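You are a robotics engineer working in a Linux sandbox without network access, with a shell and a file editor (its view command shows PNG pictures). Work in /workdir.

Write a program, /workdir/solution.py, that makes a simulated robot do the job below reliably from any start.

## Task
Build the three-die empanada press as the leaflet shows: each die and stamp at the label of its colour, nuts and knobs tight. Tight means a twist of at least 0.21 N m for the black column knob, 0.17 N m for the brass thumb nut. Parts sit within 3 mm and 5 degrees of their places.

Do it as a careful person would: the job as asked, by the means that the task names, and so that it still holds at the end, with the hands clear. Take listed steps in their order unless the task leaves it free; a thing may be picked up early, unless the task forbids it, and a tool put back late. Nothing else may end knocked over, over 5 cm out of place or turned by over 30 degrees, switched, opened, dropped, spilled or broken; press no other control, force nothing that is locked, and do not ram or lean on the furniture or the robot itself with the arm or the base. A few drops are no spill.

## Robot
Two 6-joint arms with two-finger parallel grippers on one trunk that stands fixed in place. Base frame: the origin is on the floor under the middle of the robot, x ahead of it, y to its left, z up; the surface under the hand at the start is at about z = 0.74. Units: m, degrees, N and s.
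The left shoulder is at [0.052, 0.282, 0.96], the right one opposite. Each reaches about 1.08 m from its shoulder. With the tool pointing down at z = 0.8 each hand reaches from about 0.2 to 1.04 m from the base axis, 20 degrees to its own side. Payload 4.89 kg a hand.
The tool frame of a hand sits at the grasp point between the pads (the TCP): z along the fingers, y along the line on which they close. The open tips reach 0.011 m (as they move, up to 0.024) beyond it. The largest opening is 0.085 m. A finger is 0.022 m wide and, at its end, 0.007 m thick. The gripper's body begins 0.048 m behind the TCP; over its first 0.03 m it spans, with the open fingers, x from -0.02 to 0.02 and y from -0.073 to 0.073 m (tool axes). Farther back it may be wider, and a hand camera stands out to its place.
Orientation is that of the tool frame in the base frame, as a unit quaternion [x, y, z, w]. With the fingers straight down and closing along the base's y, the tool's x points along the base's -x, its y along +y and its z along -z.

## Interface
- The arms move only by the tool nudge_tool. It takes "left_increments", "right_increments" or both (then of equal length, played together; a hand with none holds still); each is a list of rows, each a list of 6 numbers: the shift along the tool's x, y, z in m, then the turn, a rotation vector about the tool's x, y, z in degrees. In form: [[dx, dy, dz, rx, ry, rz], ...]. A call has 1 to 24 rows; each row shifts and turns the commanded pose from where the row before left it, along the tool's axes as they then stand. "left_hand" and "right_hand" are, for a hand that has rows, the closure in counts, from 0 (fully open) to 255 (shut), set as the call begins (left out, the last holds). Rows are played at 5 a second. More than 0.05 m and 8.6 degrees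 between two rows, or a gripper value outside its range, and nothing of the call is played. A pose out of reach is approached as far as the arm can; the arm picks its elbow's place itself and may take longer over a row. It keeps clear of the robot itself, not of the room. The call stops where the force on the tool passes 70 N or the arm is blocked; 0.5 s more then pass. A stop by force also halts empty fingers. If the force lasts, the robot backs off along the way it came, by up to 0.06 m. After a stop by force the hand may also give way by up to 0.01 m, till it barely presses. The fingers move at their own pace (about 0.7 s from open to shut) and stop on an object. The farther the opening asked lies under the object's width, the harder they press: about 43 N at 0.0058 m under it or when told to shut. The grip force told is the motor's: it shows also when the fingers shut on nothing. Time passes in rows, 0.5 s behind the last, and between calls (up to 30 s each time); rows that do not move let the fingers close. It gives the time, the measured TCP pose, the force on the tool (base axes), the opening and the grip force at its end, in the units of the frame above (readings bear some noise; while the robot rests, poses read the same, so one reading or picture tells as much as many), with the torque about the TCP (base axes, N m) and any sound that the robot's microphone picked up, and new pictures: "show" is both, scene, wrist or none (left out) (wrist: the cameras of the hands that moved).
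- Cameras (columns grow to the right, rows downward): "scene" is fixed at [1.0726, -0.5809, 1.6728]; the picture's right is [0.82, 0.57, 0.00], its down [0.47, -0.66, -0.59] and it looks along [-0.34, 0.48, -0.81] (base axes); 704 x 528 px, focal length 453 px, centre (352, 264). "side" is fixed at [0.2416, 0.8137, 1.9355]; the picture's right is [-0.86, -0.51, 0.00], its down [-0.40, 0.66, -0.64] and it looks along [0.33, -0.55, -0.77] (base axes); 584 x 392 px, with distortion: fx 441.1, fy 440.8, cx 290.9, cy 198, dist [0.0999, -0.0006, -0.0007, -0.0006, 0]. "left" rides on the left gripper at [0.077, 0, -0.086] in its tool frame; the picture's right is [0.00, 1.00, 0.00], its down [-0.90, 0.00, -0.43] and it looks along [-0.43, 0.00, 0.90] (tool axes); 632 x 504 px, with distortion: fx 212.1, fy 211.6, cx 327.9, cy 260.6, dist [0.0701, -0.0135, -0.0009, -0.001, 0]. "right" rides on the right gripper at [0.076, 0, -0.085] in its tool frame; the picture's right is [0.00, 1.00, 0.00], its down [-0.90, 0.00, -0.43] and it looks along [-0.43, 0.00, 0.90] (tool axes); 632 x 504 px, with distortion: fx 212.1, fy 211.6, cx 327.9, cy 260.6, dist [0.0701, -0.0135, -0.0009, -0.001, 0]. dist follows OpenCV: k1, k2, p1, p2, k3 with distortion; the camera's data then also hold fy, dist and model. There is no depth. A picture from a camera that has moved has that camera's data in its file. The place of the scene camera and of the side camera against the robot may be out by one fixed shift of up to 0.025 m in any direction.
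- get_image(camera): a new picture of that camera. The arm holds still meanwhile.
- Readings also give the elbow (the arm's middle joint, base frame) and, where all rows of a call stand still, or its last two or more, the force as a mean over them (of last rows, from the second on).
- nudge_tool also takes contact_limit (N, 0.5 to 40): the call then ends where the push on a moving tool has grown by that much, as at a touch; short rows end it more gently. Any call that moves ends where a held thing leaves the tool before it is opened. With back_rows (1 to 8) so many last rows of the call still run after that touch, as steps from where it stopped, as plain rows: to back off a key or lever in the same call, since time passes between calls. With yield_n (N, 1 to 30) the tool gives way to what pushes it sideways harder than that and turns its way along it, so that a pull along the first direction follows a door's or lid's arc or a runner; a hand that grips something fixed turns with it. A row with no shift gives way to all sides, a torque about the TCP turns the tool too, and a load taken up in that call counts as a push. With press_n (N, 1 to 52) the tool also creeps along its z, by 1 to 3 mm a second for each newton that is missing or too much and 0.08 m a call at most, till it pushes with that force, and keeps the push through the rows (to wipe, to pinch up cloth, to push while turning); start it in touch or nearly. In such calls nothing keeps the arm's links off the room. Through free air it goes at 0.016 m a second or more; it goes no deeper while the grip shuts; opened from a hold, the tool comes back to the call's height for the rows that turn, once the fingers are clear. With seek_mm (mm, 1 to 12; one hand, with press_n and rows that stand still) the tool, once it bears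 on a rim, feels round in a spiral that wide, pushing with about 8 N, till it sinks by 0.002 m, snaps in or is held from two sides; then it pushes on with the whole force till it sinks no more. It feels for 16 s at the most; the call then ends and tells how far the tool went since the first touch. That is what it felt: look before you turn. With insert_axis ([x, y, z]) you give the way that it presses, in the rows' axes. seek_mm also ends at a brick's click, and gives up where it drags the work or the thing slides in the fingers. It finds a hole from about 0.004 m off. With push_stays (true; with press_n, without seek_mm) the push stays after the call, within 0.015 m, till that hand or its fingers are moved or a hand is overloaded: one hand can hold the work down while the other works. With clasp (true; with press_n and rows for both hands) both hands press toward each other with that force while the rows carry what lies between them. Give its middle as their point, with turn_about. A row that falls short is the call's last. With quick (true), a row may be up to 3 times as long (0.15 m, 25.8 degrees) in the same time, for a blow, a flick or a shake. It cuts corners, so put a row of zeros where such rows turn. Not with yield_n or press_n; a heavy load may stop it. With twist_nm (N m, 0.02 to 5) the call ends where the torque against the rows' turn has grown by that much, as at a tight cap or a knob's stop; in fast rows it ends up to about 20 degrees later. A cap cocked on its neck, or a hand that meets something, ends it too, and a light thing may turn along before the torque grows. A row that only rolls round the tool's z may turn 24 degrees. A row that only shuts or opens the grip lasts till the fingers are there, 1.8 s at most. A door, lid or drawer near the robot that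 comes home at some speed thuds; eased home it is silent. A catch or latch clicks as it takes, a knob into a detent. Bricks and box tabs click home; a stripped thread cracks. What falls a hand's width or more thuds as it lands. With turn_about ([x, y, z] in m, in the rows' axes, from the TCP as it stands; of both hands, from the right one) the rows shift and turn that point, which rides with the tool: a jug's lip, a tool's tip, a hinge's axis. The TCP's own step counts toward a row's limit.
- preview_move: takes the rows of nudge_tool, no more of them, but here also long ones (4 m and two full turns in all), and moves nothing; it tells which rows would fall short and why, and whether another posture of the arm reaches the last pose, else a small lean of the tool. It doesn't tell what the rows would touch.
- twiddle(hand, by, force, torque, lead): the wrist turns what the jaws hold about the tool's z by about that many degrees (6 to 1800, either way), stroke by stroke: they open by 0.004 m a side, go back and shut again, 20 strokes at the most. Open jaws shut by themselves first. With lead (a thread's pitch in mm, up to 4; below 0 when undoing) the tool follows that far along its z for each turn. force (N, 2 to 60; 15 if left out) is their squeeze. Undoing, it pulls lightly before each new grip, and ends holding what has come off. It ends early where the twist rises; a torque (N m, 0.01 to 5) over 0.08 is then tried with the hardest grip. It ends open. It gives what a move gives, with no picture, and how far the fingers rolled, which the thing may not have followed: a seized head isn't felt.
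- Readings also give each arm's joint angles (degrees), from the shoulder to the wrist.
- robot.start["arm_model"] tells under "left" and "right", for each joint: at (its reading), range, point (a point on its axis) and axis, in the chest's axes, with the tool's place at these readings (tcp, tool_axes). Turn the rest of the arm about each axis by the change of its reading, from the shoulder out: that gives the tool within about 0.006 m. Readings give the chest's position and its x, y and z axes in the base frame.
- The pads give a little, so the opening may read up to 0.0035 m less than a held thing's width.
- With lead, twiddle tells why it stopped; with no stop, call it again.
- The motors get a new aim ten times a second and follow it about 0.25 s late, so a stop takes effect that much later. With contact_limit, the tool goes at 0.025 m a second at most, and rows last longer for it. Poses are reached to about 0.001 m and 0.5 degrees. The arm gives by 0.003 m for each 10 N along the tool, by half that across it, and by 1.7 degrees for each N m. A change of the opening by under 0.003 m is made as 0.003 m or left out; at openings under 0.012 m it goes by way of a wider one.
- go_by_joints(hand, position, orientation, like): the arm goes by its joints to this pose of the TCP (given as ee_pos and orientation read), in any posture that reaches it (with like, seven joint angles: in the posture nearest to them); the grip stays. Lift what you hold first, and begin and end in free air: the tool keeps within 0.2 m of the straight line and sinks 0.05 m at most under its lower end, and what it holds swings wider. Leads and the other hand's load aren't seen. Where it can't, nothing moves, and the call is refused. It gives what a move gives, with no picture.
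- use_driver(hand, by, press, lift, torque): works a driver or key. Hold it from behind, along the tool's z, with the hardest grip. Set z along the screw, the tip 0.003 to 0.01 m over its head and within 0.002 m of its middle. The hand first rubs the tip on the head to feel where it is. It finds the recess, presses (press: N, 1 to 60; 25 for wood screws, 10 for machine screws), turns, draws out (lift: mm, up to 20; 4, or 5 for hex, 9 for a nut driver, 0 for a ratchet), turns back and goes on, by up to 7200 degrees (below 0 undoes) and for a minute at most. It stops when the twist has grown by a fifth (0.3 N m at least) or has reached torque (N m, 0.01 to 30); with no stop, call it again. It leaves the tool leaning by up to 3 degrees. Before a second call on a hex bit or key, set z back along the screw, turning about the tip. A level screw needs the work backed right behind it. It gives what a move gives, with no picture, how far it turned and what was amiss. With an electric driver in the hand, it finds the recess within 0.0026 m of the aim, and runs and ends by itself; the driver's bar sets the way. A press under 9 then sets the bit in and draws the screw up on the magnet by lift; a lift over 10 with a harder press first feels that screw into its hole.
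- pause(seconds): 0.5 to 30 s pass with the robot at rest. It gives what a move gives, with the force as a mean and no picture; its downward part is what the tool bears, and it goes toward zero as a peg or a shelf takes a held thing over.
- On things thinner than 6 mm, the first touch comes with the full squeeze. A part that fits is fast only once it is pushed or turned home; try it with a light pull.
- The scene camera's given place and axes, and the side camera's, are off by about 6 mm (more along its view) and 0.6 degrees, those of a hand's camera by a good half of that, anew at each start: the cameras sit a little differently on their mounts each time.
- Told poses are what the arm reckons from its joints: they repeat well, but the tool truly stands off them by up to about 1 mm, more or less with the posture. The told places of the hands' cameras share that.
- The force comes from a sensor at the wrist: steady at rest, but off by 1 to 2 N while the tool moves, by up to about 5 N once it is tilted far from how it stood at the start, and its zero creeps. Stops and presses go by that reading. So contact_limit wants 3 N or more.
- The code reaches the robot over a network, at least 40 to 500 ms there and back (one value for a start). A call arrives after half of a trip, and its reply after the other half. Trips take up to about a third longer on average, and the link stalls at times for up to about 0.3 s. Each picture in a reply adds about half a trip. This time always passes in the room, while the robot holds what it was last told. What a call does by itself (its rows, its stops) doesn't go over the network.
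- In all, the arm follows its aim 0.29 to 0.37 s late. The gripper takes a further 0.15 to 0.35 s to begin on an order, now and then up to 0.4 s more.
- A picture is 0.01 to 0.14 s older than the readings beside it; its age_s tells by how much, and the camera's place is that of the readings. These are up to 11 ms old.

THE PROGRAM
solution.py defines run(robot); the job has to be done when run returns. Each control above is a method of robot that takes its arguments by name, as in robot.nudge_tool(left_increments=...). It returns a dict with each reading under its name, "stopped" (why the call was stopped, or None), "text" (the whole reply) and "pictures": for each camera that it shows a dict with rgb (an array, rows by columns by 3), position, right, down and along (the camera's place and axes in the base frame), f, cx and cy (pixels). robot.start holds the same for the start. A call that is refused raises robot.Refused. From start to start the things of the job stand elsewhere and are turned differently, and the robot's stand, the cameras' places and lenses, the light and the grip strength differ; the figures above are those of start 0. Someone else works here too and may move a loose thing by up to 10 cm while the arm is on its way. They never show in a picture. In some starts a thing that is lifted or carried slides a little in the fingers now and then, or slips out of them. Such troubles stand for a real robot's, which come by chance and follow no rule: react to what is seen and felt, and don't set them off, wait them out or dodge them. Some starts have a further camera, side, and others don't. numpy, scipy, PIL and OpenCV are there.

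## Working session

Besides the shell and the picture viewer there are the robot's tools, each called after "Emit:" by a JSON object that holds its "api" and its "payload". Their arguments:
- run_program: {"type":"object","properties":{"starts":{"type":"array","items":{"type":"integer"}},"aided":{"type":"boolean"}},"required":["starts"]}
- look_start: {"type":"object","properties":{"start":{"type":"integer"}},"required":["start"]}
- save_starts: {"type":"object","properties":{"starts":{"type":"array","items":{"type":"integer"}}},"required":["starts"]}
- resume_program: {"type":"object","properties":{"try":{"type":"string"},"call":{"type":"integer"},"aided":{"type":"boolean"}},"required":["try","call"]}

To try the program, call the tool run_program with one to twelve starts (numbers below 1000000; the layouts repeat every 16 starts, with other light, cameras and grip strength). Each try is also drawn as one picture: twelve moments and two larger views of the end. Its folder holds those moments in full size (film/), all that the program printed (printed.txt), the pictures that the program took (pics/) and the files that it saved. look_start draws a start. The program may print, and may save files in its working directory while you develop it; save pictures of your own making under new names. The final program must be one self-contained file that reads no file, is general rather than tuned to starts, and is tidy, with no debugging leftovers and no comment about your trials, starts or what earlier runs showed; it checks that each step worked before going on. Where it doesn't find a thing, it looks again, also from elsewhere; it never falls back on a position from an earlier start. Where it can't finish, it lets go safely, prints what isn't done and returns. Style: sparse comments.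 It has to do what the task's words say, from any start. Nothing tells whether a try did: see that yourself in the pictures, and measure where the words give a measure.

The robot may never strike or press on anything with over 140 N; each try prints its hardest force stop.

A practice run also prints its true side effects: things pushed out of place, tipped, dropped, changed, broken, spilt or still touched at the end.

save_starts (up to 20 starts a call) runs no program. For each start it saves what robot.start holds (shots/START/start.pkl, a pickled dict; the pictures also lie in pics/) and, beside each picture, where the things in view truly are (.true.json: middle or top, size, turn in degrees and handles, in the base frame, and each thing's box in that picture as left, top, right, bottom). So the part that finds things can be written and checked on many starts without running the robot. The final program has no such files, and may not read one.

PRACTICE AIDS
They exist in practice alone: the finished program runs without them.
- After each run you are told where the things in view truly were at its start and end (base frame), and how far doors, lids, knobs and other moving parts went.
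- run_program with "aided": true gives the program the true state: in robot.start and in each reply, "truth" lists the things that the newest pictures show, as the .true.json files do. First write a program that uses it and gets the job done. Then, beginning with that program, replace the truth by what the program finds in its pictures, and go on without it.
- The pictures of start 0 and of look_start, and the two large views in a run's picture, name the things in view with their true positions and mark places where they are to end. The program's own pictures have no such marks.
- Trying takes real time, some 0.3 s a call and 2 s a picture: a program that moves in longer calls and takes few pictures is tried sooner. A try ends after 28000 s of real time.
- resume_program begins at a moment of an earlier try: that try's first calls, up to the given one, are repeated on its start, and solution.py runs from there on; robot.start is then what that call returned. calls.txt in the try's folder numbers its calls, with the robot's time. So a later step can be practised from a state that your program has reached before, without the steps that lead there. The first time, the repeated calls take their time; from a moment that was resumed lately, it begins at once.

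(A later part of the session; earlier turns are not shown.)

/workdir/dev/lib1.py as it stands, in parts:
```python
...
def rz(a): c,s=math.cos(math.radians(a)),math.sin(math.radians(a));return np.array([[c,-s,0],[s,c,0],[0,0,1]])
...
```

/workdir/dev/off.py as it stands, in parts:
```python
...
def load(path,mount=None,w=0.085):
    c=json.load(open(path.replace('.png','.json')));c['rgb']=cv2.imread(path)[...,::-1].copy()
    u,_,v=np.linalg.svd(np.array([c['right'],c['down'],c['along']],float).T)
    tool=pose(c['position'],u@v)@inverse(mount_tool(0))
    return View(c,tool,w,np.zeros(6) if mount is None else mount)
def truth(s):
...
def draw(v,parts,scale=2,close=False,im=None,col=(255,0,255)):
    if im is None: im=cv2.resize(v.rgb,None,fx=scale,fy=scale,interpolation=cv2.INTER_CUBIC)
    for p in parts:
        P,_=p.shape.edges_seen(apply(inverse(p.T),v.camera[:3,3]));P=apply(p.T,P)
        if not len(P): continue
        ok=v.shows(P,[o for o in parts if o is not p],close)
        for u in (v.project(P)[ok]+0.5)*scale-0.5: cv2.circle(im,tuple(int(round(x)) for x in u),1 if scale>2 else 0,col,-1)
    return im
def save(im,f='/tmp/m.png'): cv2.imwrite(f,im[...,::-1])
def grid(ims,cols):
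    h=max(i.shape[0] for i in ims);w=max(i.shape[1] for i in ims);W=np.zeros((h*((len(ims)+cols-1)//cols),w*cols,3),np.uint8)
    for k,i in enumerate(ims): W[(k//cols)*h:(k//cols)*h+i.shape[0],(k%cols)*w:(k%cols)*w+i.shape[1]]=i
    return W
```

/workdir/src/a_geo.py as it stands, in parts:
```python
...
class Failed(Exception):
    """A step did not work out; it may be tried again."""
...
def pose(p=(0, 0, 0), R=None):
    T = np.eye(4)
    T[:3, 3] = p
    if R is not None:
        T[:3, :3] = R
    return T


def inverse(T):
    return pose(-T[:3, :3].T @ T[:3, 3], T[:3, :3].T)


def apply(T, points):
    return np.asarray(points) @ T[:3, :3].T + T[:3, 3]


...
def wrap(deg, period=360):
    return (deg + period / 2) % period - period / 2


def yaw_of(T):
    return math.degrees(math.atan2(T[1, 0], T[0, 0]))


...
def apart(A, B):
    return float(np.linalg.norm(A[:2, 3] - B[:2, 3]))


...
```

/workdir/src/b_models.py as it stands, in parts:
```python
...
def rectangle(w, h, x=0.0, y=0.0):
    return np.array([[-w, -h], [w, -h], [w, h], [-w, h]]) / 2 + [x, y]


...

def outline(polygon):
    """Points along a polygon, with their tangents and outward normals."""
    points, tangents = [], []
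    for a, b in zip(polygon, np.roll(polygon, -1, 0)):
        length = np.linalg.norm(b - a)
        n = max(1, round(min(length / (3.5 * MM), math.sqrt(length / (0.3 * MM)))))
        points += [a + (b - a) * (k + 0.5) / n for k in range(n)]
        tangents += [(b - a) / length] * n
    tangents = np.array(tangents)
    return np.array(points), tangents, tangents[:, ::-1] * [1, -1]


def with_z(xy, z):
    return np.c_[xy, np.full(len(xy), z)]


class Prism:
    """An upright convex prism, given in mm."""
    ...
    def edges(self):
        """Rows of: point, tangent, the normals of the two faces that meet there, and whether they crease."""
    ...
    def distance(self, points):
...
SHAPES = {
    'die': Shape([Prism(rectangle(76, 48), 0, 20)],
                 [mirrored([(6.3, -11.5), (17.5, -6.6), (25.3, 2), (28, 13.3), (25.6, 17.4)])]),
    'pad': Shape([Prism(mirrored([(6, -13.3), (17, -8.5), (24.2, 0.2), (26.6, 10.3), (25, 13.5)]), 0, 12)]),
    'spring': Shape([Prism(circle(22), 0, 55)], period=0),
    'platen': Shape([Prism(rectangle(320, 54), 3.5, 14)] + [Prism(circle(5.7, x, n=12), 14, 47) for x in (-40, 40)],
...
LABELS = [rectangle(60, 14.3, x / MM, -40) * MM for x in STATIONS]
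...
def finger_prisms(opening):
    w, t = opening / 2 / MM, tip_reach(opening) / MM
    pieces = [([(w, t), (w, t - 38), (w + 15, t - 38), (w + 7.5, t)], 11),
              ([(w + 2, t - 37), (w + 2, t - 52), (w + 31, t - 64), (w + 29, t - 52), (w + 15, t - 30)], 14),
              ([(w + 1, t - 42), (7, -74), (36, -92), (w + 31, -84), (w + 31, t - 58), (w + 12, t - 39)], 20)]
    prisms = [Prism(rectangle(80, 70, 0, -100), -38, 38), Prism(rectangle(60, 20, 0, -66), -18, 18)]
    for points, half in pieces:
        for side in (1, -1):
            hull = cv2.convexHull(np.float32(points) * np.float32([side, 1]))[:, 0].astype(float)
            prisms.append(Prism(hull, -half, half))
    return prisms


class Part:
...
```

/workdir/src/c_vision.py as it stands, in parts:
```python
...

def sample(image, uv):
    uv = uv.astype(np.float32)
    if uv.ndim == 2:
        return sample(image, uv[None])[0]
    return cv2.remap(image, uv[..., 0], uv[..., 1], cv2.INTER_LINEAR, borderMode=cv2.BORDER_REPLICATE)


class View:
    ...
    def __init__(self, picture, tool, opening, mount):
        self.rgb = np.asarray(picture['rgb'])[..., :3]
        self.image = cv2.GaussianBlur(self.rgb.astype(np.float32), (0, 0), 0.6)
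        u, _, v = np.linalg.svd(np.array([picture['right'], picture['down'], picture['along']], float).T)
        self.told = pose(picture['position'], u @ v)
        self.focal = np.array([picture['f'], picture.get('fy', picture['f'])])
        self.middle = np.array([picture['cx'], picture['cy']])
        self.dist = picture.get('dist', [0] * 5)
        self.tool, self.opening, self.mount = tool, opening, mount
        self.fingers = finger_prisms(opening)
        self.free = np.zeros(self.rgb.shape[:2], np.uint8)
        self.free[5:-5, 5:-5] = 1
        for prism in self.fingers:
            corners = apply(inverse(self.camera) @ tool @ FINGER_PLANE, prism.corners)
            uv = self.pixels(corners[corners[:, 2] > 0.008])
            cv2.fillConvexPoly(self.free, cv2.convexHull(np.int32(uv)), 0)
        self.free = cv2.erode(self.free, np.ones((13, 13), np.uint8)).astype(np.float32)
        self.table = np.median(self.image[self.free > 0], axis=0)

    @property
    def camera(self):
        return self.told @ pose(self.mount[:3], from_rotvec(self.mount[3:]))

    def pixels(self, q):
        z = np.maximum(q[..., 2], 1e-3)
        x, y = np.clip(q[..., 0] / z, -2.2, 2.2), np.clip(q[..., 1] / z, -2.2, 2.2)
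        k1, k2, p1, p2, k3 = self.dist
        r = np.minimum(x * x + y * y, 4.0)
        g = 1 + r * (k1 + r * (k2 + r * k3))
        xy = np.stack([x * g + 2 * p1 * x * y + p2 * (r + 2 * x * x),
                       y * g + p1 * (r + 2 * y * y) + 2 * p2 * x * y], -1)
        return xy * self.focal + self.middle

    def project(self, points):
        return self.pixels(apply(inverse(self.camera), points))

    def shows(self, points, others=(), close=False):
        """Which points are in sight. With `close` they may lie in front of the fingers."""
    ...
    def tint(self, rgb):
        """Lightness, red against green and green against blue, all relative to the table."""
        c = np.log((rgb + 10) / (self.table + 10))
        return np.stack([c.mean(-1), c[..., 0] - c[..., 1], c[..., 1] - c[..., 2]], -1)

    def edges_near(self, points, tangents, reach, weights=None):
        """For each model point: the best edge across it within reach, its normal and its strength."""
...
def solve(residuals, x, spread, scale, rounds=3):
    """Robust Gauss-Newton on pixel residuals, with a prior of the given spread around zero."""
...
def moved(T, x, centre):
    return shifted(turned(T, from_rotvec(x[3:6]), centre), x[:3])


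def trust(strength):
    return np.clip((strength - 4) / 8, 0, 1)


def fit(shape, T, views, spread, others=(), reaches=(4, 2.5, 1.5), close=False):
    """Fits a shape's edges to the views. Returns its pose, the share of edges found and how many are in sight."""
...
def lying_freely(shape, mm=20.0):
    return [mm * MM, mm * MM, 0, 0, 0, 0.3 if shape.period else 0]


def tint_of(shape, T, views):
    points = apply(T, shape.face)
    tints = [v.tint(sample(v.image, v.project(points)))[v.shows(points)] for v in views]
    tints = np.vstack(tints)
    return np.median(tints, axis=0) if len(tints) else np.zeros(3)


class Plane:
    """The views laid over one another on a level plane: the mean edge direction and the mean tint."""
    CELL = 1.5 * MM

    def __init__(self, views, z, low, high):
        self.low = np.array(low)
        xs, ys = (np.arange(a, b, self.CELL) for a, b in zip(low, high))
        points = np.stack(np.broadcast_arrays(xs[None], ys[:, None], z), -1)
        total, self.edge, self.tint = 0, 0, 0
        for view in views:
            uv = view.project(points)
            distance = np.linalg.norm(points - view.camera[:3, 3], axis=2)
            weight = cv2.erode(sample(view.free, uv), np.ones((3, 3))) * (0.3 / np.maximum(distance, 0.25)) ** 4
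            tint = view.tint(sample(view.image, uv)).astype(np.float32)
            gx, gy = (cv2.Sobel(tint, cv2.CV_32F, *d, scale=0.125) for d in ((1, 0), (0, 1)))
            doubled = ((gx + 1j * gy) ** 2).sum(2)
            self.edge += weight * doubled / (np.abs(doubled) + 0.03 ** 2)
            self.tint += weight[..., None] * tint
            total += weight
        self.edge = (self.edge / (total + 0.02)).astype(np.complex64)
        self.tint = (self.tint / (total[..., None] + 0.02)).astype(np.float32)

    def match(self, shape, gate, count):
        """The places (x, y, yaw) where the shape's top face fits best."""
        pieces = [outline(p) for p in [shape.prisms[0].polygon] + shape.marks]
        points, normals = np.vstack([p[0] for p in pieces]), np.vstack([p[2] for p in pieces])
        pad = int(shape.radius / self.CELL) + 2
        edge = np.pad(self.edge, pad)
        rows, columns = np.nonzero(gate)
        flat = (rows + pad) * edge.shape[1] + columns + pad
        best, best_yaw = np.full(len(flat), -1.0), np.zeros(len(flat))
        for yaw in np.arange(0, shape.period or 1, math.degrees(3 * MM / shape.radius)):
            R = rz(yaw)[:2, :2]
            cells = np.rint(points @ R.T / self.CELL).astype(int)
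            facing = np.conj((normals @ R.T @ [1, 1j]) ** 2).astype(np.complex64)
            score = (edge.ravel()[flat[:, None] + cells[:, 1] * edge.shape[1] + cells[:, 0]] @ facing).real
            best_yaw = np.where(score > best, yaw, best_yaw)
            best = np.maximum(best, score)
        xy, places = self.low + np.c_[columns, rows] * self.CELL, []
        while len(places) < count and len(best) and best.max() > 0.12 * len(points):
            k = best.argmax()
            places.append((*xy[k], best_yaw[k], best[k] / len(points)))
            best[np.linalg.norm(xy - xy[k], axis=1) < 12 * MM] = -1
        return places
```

View /tmp/m.png

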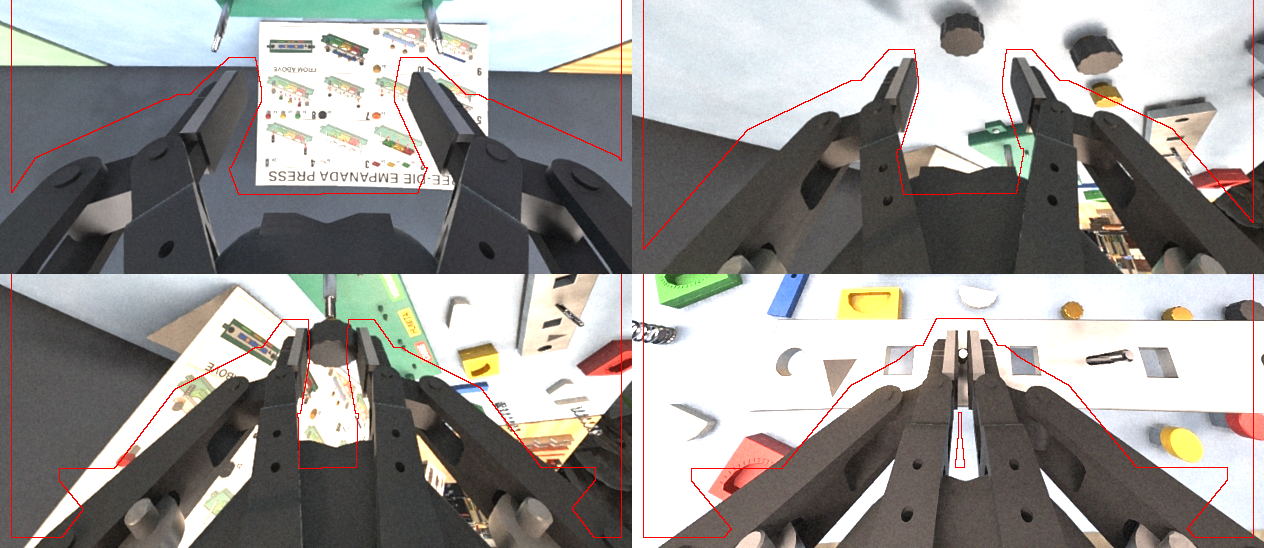

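```bash
cd /workdir/src; python3 - <<'EOF'
s=open('b_models.py').read()
s=s.replace("""([(w + 1, t - 42), (7, -74), (36, -92), (w + 31, -84), (w + 31, t - 58), (w + 12, t - 39)], 20)]""","""([(w + 1, t - 42), (7, -60), (7, -74), (w + 14, -74), (w + 14, t - 42)], 20),
              ([(w + 12, t - 39), (w + 31, t - 58), (62 + w / 4, -72), (60, -88), (20, -88)], 14)]""")
s=s.replace("Prism(rectangle(60, 20, 0, -66), -18, 18)","Prism(rectangle(60, 28, 0, -62), -20, 20)")
open('b_models.py','w').write(s)
EOF
cat > c_world.py <<'EOF'

# ---------------------------------------------------------------- finding things

HUES = {'red': 8, 'orange': 50, 'yellow': 76, 'green': 122, 'blue': -128}
LABEL_EDGE = {'red': (1, -0.5, 0), 'yellow': (1, 0, -0.5), 'green': (0, 1, -1)}
STOCK = {'platen': 1, 'bar': 1, 'die': 3, 'pad': 3, 'stamp': 3, 'knob': 2, 'collar': 2, 'nut': 2, 'spring': 2}
FLAVOURS = ('red', 'yellow', 'green')
BENCH_LOW, BENCH_HIGH = np.array([0.52, -0.68]), np.array([1.16, 0.74])


def hue_off(tint, colour):
    return np.abs(wrap(np.degrees(np.arctan2(tint[..., 2], tint[..., 1])) - HUES[colour]))


def flavour_of(tint):
    return min(FLAVOURS, key=lambda c: hue_off(tint, c))


def could_be(kind, tint):
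    """Whether a tint on the top face suits a kind of part."""
    light, vivid = tint[..., 0], np.hypot(tint[..., 1], tint[..., 2])

    def near(colour, degrees):
        return (hue_off(tint, colour) < degrees) & (vivid > 0.16)
    if kind in ('die', 'stamp'):
        return near('red', 24) | near('yellow', 20) | near('green', 26)
    if kind in ('platen', 'pad'):
        return (vivid < 0.4) & (light > (0.03 if kind == 'pad' else -0.9))
    if kind in ('knob', 'spring'):
        return (vivid < 0.45) & (light < (-0.35 if kind == 'knob' else -0.15))
    return {'base': near('green', 40), 'bar': near('blue', 35), 'collar': near('orange', 17),
            'nut': near('yellow', 22)}[kind]


def find_base(views, table):
    shape = SHAPES['base']
    plane = Plane(views, table + shape.top, BENCH_LOW, BENCH_HIGH)
    green = cv2.blur(could_be('base', plane.tint).astype(np.float32), (45, 45))
    places = plane.match(shape, green > 0.7, 1)
    if not places:
        return None
    x, y, yaw, _ = places[0]
    options = []
    for half_turn in (0, 180):
        T = pose([x, y, table], rz(yaw + half_turn))
        tints = []
        for label in LABELS:
            p, _, n = outline(label)
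            points = apply(T, with_z(p - 3.5 * MM * n, shape.top))
            tints.append(np.median(sample(plane.tint, (points[:, :2] - plane.low) / plane.CELL), axis=0))
        options += [(sum(hue_off(t, c) for t, c in zip(tints, order)), order, T)
                    for order in itertools.permutations(FLAVOURS)]
    _, order, T = min(options, key=lambda o: o[0])
    return T, order


def calibrate(views, T, order):
    """Fits one camera's mount, and the base as that arm reckons it, to the labels and the columns."""
    shape, mount = SHAPES['base'], views[0].mount
    pieces = [outline(label) for label in LABELS]
    points = with_z(np.vstack([p[0] for p in pieces]), shape.top)
    tangents = with_z(np.vstack([p[1] for p in pieces]), 0)
    weights = np.vstack([np.tile(LABEL_EDGE[c], (len(p[0]), 1)) for c, p in zip(order, pieces)])
    spread = np.r_[[5 * MM] * 3, [0.01] * 3, 0.02, 0.02, 5 * MM, 0, 0, 0.1]
    x, base = np.r_[mount, np.zeros(6)], Part('base', T)
    base.fitted = True
    for reach in (8, 8, 6, 4, 3, 2, 2):
        now, found = moved(T, x[6:], T[:3, 3]), []
        for view in views:
            keep = view.shows(apply(now, points), [base])
            if keep.sum() > 20:
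                p = points[keep]
                found.append((view, p, *view.edges_near(apply(now, p), tangents[keep] @ now[:3, :3].T, reach,
                                                        weights[keep])))
        if len(found) < 3:
            raise Failed('the labels of the base are not in sight')
        weight = trust(np.concatenate([f[4] for f in found]))

        def residuals(x):
            mount[:] = x[:6]
            at = moved(T, x[6:], T[:3, 3])
            return np.concatenate([((v.project(apply(at, p)) - uv) * n).sum(1) for v, p, uv, n, _ in found]), weight
        x = solve(residuals, x, spread, reach / 6)
    error = float(np.median(np.abs(residuals(x)[0])))
    return moved(T, x[6:], T[:3, 3]), error

EOF
cd ../dev; cat > t1.py <<'EOF'
exec(open('off.py').read())
np.set_printoptions(suppress=True,linewidth=200)
out={}
for s in (1,2,4,9,13,14):
    t0=time.time()
    V={}
    for arm in ('left','right'):
        m=np.zeros(6);V[arm]=[load(f,m) for f in sorted(glob.glob(f'/workdir/runs/006_start{s}/pics/*_{arm}.png'))]
    T,order=find_base(V['left']+V['right'],0.74)
    print(s,np.round(T[:3,3],4),round(yaw_of(T),1),order,round(time.time()-t0,1))
    for arm in V:
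        Tb,e=calibrate(V[arm],T,order);m=V[arm][0].mount
        print('  ',arm,np.round(Tb[:3,3]*1000,1),round(yaw_of(Tb),2),round(e,2),np.round(m[:3]*1000,1),np.round(np.degrees(m[3:]),2),round(time.time()-t0,1))
        out[s,arm]=(Tb,m.copy())
pickle.dump(out,open('cal6.pkl','wb'))
EOF
python3 t1.py
```

```text
1 [0.979  0.0295 0.74  ] -89.4 ('red', 'yellow', 'green') 3.6
   left [978.4  30.  740.9] -90.08 0.19 [-0.3  0.1  3. ] [ 0.1  -0.01  0.07] 3.8
   right [980.   29.8 742. ] -90.07 0.39 [ 1.7 -1.7 -4.8] [-0.25  0.15 -0.38] 3.9
2 [0.9805 0.1285 0.74  ] -90.4 ('red', 'yellow', 'green') 3.1
   left [980.4 129.  741.1] -89.98 0.15 [-0.2 -1.1  2. ] [-0.11 -0.27  0.23] 3.2
   right [979.1 128.8 741.6] -90.05 0.21 [-1.8  2.4 -2.7] [-0.53  0.09 -0.04] 3.4
4 [0.979  0.0775 0.74  ] -89.4 ('red', 'yellow', 'green') 2.2
   left [979.7  79.4 741.5] -90.06 0.24 [ 0.2  1.4 -5.2] [0.07 0.14 0.09] 2.3
   right [979.3  78.5 742.3] -89.96 0.21 [-0.   3.4  2.3] [-0.15  0.1  -0.59] 2.5
9 [0.928 0.025 0.74 ] -90.4 ('red', 'yellow', 'green') 2.8Traceback (most recent call last):
  File "/workdir/dev/t1.py", line 12, in <module>
    Tb,e=calibrate(V[arm],T,order);m=V[arm][0].mount
         ~~~~~~~~~^^^^^^^^^^^^^^^^
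  File "/workdir/src/c_world.py", line 76, in calibrate
    raise Failed('the labels of the base are not in sight')
Failed: the labels of the base are not in sight
```

```bash
cd /workdir/dev; python3 - <<'EOF'
exec(open('off.py').read())
s=9
V=[load(f) for f in sorted(glob.glob(f'/workdir/runs/006_start{s}/pics/*_left.png'))]
b=Part('base',pose([0.928,0.025,0.74],rz(-90)))
save(grid([draw(v,[b],1)[:400] for v in V[1:]],3))
EOF
grep -c UNREACH ../runs/006_start*/printed.txt
```

```text
../runs/006_start1/printed.txt:1
../runs/006_start13/printed.txt:1
../runs/006_start14/printed.txt:1
../runs/006_start2/printed.txt:1
../runs/006_start4/printed.txt:1
../runs/006_start9/printed.txt:1
```

View /tmp/m.png

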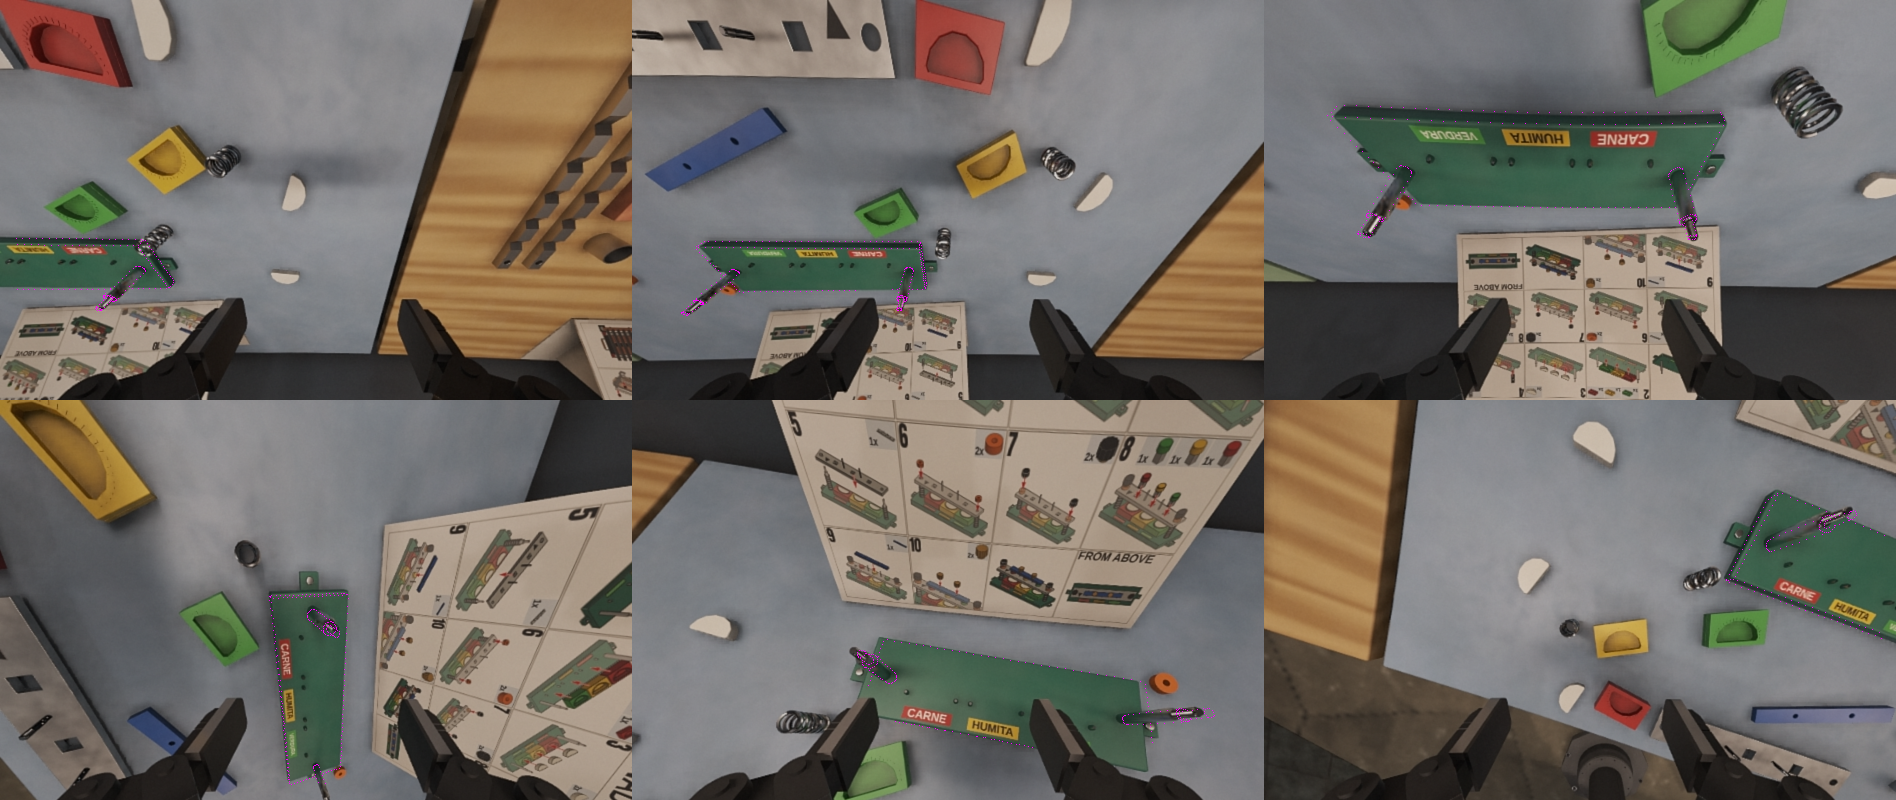

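```bash
cd /workdir/src; python3 - <<'EOF'
s=open('c_world.py').read()
s=s.replace("""        now, found = moved(T, x[6:], T[:3, 3]), []
""","""        base.T = now = moved(T, x[6:], T[:3, 3])
        found = []
""").replace("pieces = [outline(label) for label in LABELS]","pieces = [outline(label, 0.4) for label in LABELS]")
s+='''
def clash(a, b, gap=-2 * MM):
    """Whether the footprints of two parts come nearer than the gap."""
    if apart(a.T, b.T) > a.shape.radius + b.shape.radius + gap:
        return False
    for one, other in ((a, b), (b, a)):
        body = other.shape.prisms[0]
        points = apply(inverse(other.T) @ one.T, np.vstack([one.shape.face, one.shape.edges[:, :3]]))
        points[:, 2] = (body.z0 + body.z1) / 2
        if (body.distance(points) < gap).any():
            return True
    return False


def candidates(kinds, views, table, low=BENCH_LOW, high=BENCH_HIGH):
    """Upright parts of these kinds that the views may show on the table, best first, with their merit."""
    ground = Plane(views, table, low, high)
    plain = (np.hypot(ground.tint[..., 1], ground.tint[..., 2]) < 0.13) & (np.abs(ground.tint[..., 0] + 0.2) < 0.55)
    seen = cv2.blur(ground.seen.astype(np.float32), (75, 75))
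    on_table = cv2.blur((plain & ground.seen).astype(np.float32), (75, 75)) > 0.4 * seen
    found = []
    for kind in kinds:
        shape = SHAPES[kind]
        plane = Plane(views, table + shape.top, low, high)
        gate = on_table & (cv2.blur(np.abs(plane.edge), (27, 27)) > 0.06)
        gate &= cv2.blur(could_be(kind, plane.tint).astype(np.float32), (9, 9)) > 0.45
        for x, y, yaw, merit in plane.match(shape, gate, 3 * STOCK[kind] + 2):
            T = pose([x, y, table], rz(yaw))
            near = sorted(views, key=lambda v: np.linalg.norm(v.camera[:3, 3] - T[:3, 3]))
            near = [v for v in near if v.shows(apply(T, shape.face)).mean() > 0.5][:4]
            fits = [fit(shape, T @ pose(R=rz(a)), near, lying_freely(shape))
                    for a in ((0, 180) if kind in ('die', 'platen') else (0,))]
            T, share, _ = max(fits, key=lambda f: f[1])
            if not near:
                continue
            tint = tint_of(shape, T, near)
            if could_be(kind, tint):
                part = Part(kind, T, flavour_of(tint) if kind in ('die', 'stamp') else None)
                part.info = (merit, share, tint)
                found.append((share + merit, part))
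    return sorted(found, key=lambda f: -f[0])
'''
open('c_world.py','w').write(s)
s=open('b_models.py').read()
s=s.replace("def outline(polygon):","def outline(polygon, coarseness=1.0):").replace("math.sqrt(length / (0.3 * MM)))))","math.sqrt(length / (0.3 * MM))) / coarseness))")
open('b_models.py','w').write(s)
s=open('c_vision.py').read()
s=s.replace("""        self.edge = (self.edge /""","""        self.seen = total > 0.04
        self.edge = (self.edge /""")
s=s.replace("""        edge = np.pad(self.edge, pad)
        rows, columns = np.nonzero(gate)
""","""        edge = np.pad(self.edge, pad)
        stride = 2 if shape.radius > 0.06 else 1
        rows, columns = (stride * k for k in np.nonzero(gate[::stride, ::stride]))
""")
open('c_vision.py','w').write(s)
EOF
cd ../dev; python3 t1.py | tail -9; cat > t2.py <<'EOF'
exec(open('off.py').read())
np.set_printoptions(suppress=True,linewidth=200)
cal=pickle.load(open('cal6.pkl','rb'))
for s in map(int,sys.argv[1:]):
    t0=time.time();V=[]
    for arm in ('left','right'):
        V+=[load(f,cal[s,arm][1]) for f in sorted(glob.glob(f'/workdir/runs/006_start{s}/pics/*_{arm}.png'))]
    C=candidates(STOCK,V,0.74);tr=truth(s);print(s,time.time()-t0)
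    for m,p in C:
        t=min([t for t in tr if t.kind==p.kind] or [None],key=lambda t:0 if t is None else apart(t.T,p.T))
        e='' if t is None or apart(t.T,p.T)>0.01 else str(np.round((p.T-t.T)[:2,3]*1000,1))+(' %.1f'%wrap(yaw_of(p.T)-yaw_of(t.T),p.shape.period) if p.shape.period else '')
        print('%.2f %.2f %-13s'%(*p.info[:2],p),np.round(p.T[:2,3],3),np.round(p.info[2],2),e)
EOF
python3 t2.py 9
```

```text
9 [0.928 0.025 0.74 ] -90.4 ('red', 'yellow', 'green') 1.8
   left [930.5  29.9 739.5] -90.08 0.18 [ 3.7 -0.8  1.6] [-0.08 -0.18 -0.36] 2.0
   right [929.9  29.9 741.3] -89.99 0.18 [-1.2  5.9 -3.4] [-0.12  0.18 -0.45] 2.2
13 [ 0.928 -0.071  0.74 ] -89.4 ('red', 'yellow', 'green') 1.6
   left [928.  -70.8 741.2] -90.16 0.17 [-0.7 -1.2  4. ] [-0.13 -0.27  0.33] 1.8
   right [928.1 -71.3 740.6] -90.05 0.16 [ 1.7 -2.   2.9] [-0.01 -0.14  0.18] 2.0
14 [1.027 0.076 0.74 ] -90.4 ('red', 'yellow', 'green') 1.6
   left [1027.6   77.6  741.2] -90.26 0.24 [ 0.2 -0.2  6.7] [-0.35  0.08 -0.36] 1.7
   right [1027.3   78.3  742. ] -89.96 0.22 [-3.7 -0.3 -5.6] [-0.09 -0.1  -0.29] 1.9
9 33.38651633262634
0.92 0.96 collar        [ 0.963 -0.333] [-0.27  0.56  0.61] [0.4 0.5]
0.94 0.88 red stamp     [ 0.751 -0.238] [-0.28  0.71  0.07] [0.2 0.6]
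0.93 0.87 nut           [ 0.757 -0.311] [-0.32  0.29  0.62] 
0.96 0.82 yellow stamp  [ 0.677 -0.219] [0.05 0.15 0.62] [-0.6  0.6]
0.91 0.85 green die     [0.821 0.156] [-0.24 -0.39  0.58] [0.7 0.4] 0.2
0.91 0.85 pad           [0.792 0.455] [0.37 0.03 0.06] [0.1 0.1] -0.1
0.91 0.84 yellow die    [0.752 0.304] [-0.06  0.15  0.75] [0.5 0.7] -0.3
0.91 0.83 pad           [0.959 0.419] [0.35 0.04 0.07] [-0.6  0.2] -0.0
0.86 0.88 collar        [ 0.988 -0.178] [-0.21  0.56  0.66] [0.5 0.2]
0.92 0.81 green stamp   [ 0.639 -0.337] [-0.16 -0.34  0.42] [ 0.4 -0.2]
0.85 0.86 red die       [0.652 0.261] [-0.29  0.71  0.04] [1.1 0.2] -0.2
0.92 0.78 pad           [0.636 0.346] [0.34 0.03 0.04] [0.5 1. ] 1.9
0.91 0.79 nut           [ 0.763 -0.188] [-0.31  0.3   0.64] 
0.81 0.81 knob          [ 0.726 -0.368] [-0.71  0.1   0.02] [ 0.3 -0.5]
0.82 0.80 knob          [ 0.668 -0.504] [-0.65  0.1   0.02] 
0.77 0.83 bar           [ 0.746 -0.033] [-0.18 -0.13 -0.29] [0.2 0.5] -0.0
0.74 0.80 platen        [0.647 0.039] [ 0.55 -0.08 -0.16] [0.1 0.8] 0.4
0.60 0.70 spring        [0.86  0.238] [-0.54  0.02  0.01] [0.7 0.2]
0.44 0.76 spring        [0.743 0.378] [-0.74  0.02 -0.  ] [0.4 0.1]
0.64 0.46 collar        [ 0.757 -0.312] [-0.39  0.24  0.46] 
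0.50 0.60 bar           [ 0.749 -0.04 ] [-0.19 -0.11 -0.28] [ 2.7 -5.5] -0.0
0.65 0.43 nut           [ 0.679 -0.219] [0.03 0.17 0.73] 
0.45 0.52 yellow die    [0.747 0.314] [-0.1   0.15  0.73] 
0.47 0.49 yellow die    [0.758 0.294] [-0.07  0.14  0.7 ] 
0.47 0.49 bar           [ 0.742 -0.022] [-0.15 -0.1  -0.28] 
0.50 0.46 nut           [0.889 0.049] [-0.16  0.15  0.67] 
0.41 0.51 nut           [0.751 0.334] [-0.    0.14  0.74] 
0.55 0.37 collar        [ 0.763 -0.187] [-0.48  0.19  0.42] 
0.45 0.47 green die     [0.816 0.167] [-0.28 -0.42  0.56] 
0.54 0.38 nut           [0.888 0.008] [-0.33  0.09  0.61] 
0.50 0.42 green die     [0.825 0.147] [-0.19 -0.33  0.55] 
0.39 0.52 platen        [0.645 0.119] [ 0.43 -0.08 -0.16] 
0.45 0.45 red die       [0.654 0.273] [-0.29  0.62  0.  ] 
0.42 0.48 bar           [ 0.737 -0.01 ] [-0.12 -0.1  -0.27] 
0.45 0.44 pad           [0.658 0.157] [ 0.5  -0.07 -0.14] 
0.42 0.47 bar           [ 0.756 -0.058] [-0.12 -0.09 -0.26] 
0.44 0.44 pad           [0.634 0.156] [ 0.58 -0.08 -0.15] 
0.44 0.42 knob          [ 0.667 -0.489] [-0.47 -0.01 -0.07] 
0.41 0.44 pad           [0.956 0.412] [0.34 0.02 0.06] [-3.9 -7. ] -36.7
0.40 0.44 pad           [0.633 0.088] [ 0.54 -0.08 -0.14] 
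0.41 0.43 pad           [0.784 0.455] [0.36 0.02 0.05] [-8.1  0.1] 38.6
0.41 0.43 pad           [0.634 0.18 ] [ 0.55 -0.08 -0.15] 
0.39 0.44 nut           [0.776 0.285] [-0.07  0.17  0.8 ] 
0.36 0.46 spring        [1.064 0.019] [-0.5   0.17  0.34] 
0.37 0.44 platen        [ 0.649 -0.041] [ 0.44 -0.08 -0.17] 
0.42 0.38 pad           [ 0.653 -0.109] [ 0.39 -0.05 -0.12] 
0.34 0.44 green stamp   [ 1.071 -0.004] [-0.78 -0.12  0.23] 
0.40 0.37 pad           [0.659 0.09 ] [0.07 0.06 0.07] 
0.35 0.42 spring        [1.067 0.039] [-0.74  0.3   0.15] 
0.40 0.36 red die       [0.651 0.249] [-0.29  0.6   0.  ] 
0.34 0.41 platen        [0.647 0.056] [ 0.5  -0.08 -0.17] 
0.39 0.34 yellow die    [0.741 0.298] [-0.1   0.14  0.62] 
0.37 0.35 green die     [0.809 0.151] [-0.25 -0.38  0.55] 
0.37 0.34 knob          [0.741 0.374] [-0.39 -0.03 -0.03] 
0.35 0.35 spring        [ 0.563 -0.354] [-0.72 -0.09 -0.06] 
0.37 0.33 platen        [0.658 0.04 ] [ 0.39 -0.08 -0.16] 
0.24 0.45 collar        [1.065 0.077] [0.02 0.13 0.13] 
0.34 0.34 nut           [0.753 0.287] [-0.38  0.27  0.74] 
0.31 0.34 knob          [ 0.562 -0.364] [-0.72 -0.08 -0.07] 
0.34 0.29 red stamp     [0.659 0.271] [-0.47  0.73  0.07] 
0.31 0.28 knob          [ 0.76  -0.197] [-0.39  0.06  0.04] 
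0.26 0.32 yellow stamp  [0.742 0.326] [-0.11  0.18  0.74] 
0.27 0.26 knob          [0.891 0.182] [-0.4  -0.36  0.22] 
0.28 0.25 red stamp     [0.66  0.247] [-0.41  0.7   0.06] 
0.31 0.21 red stamp     [0.656 0.259] [-0.46  0.75  0.08] 
0.31 0.17 yellow stamp  [0.614 0.631] [0.16 0.15 0.28] 
0.23 0.20 collar        [0.631 0.628] [-0.66  0.13  0.17] 
0.23 0.19 collar        [0.599 0.651] [0.14 0.15 0.29] 
```

```bash
cd /workdir/src; python3 - <<'EOF'
s=open('c_world.py').read()
i=s.index('def candidates(')
s=s[:i]+'''def nearest_views(shape, T, views, count=4):
    near = sorted(views, key=lambda v: np.linalg.norm(v.camera[:3, 3] - T[:3, 3]))
    return list(itertools.islice((v for v in near if v.shows(apply(T, shape.face)).mean() > 0.5), count))


def detect(wanted, views, table, known, low=BENCH_LOW, high=BENCH_HIGH):
    """Finds upright parts on the table, as many of each kind as wanted, clear of the known ones."""
    ground = Plane(views, table, low, high)
    plain = (np.hypot(ground.tint[..., 1], ground.tint[..., 2]) < 0.13) & (np.abs(ground.tint[..., 0] + 0.2) < 0.55)
    seen = cv2.blur(ground.seen.astype(np.float32), (61, 61))
    on_table = cv2.blur((plain & ground.seen).astype(np.float32), (61, 61)) > 0.4 * seen
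    places = []
    for kind, count in wanted.items():
        shape = SHAPES[kind]
        plane = Plane(views, table + shape.top, low, high)
        gate = on_table & (cv2.blur(np.abs(plane.edge), (21, 21)) > 0.08)
        gate &= cv2.blur(could_be(kind, plane.tint).astype(np.float32), (7, 7)) > 0.45
        places += [(merit, kind, pose([x, y, table], rz(yaw)))
                   for x, y, yaw, merit in plane.match(shape, gate, 4 * count + 6)]
    found = []
    for merit, kind, T in sorted(places, key=lambda p: -p[0]):
        shape, part = SHAPES[kind], Part(kind, T)
        if sum(p.kind == kind for p in found) == wanted[kind] or any(clash(part, p) for p in known + found):
            continue
        near = nearest_views(shape, T, views)
        part.T, share, _ = max((fit(shape, T @ pose(R=rz(a)), near, lying_freely(shape), known + found)
                                for a in ((0, 180) if kind in ('die', 'platen') else (0,))), key=lambda f: f[1])
        tint = tint_of(shape, part.T, near)
        part.info = (merit, share, tint)
        if share < 0.55 or share + merit < (0.9 if kind == 'spring' else 1.15) or not could_be(kind, tint):
            continue
        if kind in ('die', 'stamp'):
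            part.colour = flavour_of(tint)
        found.append(part)
    return found
'''
s=s.replace("(45, 45)","(35, 35)")
open('c_world.py','w').write(s)
s=open('c_vision.py').read()
s=s.replace("CELL = 1.5 * MM","CELL = 1.8 * MM")
s=s.replace("""        self.table = np.median(self.image[self.free > 0], axis=0)
""","""        uv = self.project(BENCH_GRID)
        colours = sample(self.image, uv)[sample(self.free, uv) > 0.99]
        self.table = np.median(colours if len(colours) > 20 else self.image[self.free > 0], axis=0)
""")
s=s.replace("""def sample(image, uv):""","""TABLE_Z = 0.74
BENCH_LOW, BENCH_HIGH = np.array([0.52, -0.68]), np.array([1.16, 0.74])
BENCH_GRID = with_z(np.mgrid[0.62:0.95:0.012, -0.45:0.5:0.012].reshape(2, -1).T, TABLE_Z)


def sample(image, uv):""",1)
i=s.index("        points = np.stack(np.broadcast_arrays(xs[None]");j=s.index("        self.seen =")
s=s[:i]+'''        points = np.stack(np.broadcast_arrays(xs[None], ys[:, None], z), -1).astype(np.float32)
        total = np.zeros(points.shape[:2], np.float32)
        self.edge, self.tint = total.astype(np.complex64), np.zeros_like(points)
        for view in views:
            q = cv2.transform(points, np.float32(inverse(view.camera)[:3]))
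            uv = view.pixels(q).astype(np.float32)
            weight = cv2.erode(sample(view.free, uv), np.ones((3, 3))) * (0.09 / np.maximum((q * q).sum(2), 0.06)) ** 2
            if weight.max() < 0.02:
                continue
            tint = view.tint(sample(view.image, uv))
            gx, gy = (cv2.Sobel(tint, cv2.CV_32F, *d, scale=0.125) for d in ((1, 0), (0, 1)))
            doubled = (gx * gx - gy * gy).sum(2) + 2j * (gx * gy).sum(2)
            self.edge += weight * doubled / (np.abs(doubled) + 0.03 ** 2)
            self.tint += weight[..., None] * tint
            total += weight
'''+s[j:]
s=s.replace("return xy * self.focal + self.middle","return xy * self.focal.astype(q.dtype) + self.middle.astype(q.dtype)")
open('c_vision.py','w').write(s)
s=open('c_world.py').read()
s=s.replace("BENCH_LOW, BENCH_HIGH = np.array([0.52, -0.68]), np.array([1.16, 0.74])\n","")
open('c_world.py','w').write(s)
EOF
cd ../dev; cat > t2.py <<'EOF'
exec(open('off.py').read())
np.set_printoptions(suppress=True,linewidth=200)
cal=pickle.load(open('cal6.pkl','rb'))
for s in map(int,sys.argv[1:]):
    t0=time.time();V=[]
    for arm in ('left','right'):
        V+=[load(f,cal[s,arm][1]) for f in sorted(glob.glob(f'/workdir/runs/006_start{s}/pics/*_{arm}.png'))]
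    B=Part('base',cal[s,'left'][0])
    C=detect(STOCK,V,0.74,[B]);tr=truth(s);E=[];odd=[]
    for p in C:
        t=min([t for t in tr if t.kind==p.kind] or [None],key=lambda t:0 if t is None else apart(t.T,p.T))
        if t is None or apart(t.T,p.T)>0.01:
            if p.kind not in('nut','knob'): odd.append(str(p))
            continue
        E.append(list((p.T-t.T)[:2,3]*1000)+[wrap(yaw_of(p.T)-yaw_of(t.T),p.shape.period) if p.shape.period else 0])
        if t.colour!=p.colour: odd.append('colour')
    E=np.array(E);print(s,len(C),'%.1fs'%(time.time()-t0),'mean',E.mean(0).round(1),'max',abs(E).max(0).round(1),odd,[(p.kind,round(p.info[0],2),round(p.info[1],2)) for p in C[-4:]])
EOF
python3 t2.py 1 2 4 9 13 14
```

```text
1 19 14.7s mean [-0.4  0.2  0. ] max [1.7 1.2 0.5] [] [('platen', np.float64(0.83), 0.64), ('knob', np.float64(0.79), 0.72), ('spring', np.float64(0.55), 0.73), ('spring', np.float64(0.51), 0.73)]
2 19 15.9s mean [ 0.1 -0.7 -0. ] max [1.4 1.8 0.7] [] [('knob', np.float64(0.81), 0.84), ('knob', np.float64(0.78), 0.83), ('spring', np.float64(0.57), 0.81), ('spring', np.float64(0.51), 0.78)]
4 19 17.4s mean [ 0.  -0.6  0. ] max [1.  1.8 0.7] [] [('knob', np.float64(0.76), 0.85), ('knob', np.float64(0.76), 0.76), ('spring', np.float64(0.59), 0.7), ('spring', np.float64(0.56), 0.77)]
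9 19 18.0s mean [0.3 0.3 0.1] max [1.1 1.  1.9] [] [('knob', np.float64(0.82), 0.8), ('platen', np.float64(0.78), 0.8), ('spring', np.float64(0.6), 0.7), ('spring', np.float64(0.49), 0.77)]
13 19 21.2s mean [-1.9 -0.6 -0.1] max [2.6 1.1 0.7] [] [('platen', np.float64(0.79), 0.77), ('knob', np.float64(0.78), 0.84), ('spring', np.float64(0.58), 0.79), ('spring', np.float64(0.56), 0.63)]
14 19 12.3s mean [-1.6 -1.4 -0.1] max [3.  2.7 0.6] [] [('platen', np.float64(0.79), 0.68), ('knob', np.float64(0.77), 0.75), ('spring', np.float64(0.51), 0.76), ('spring', np.float64(0.51), 0.71)]
```

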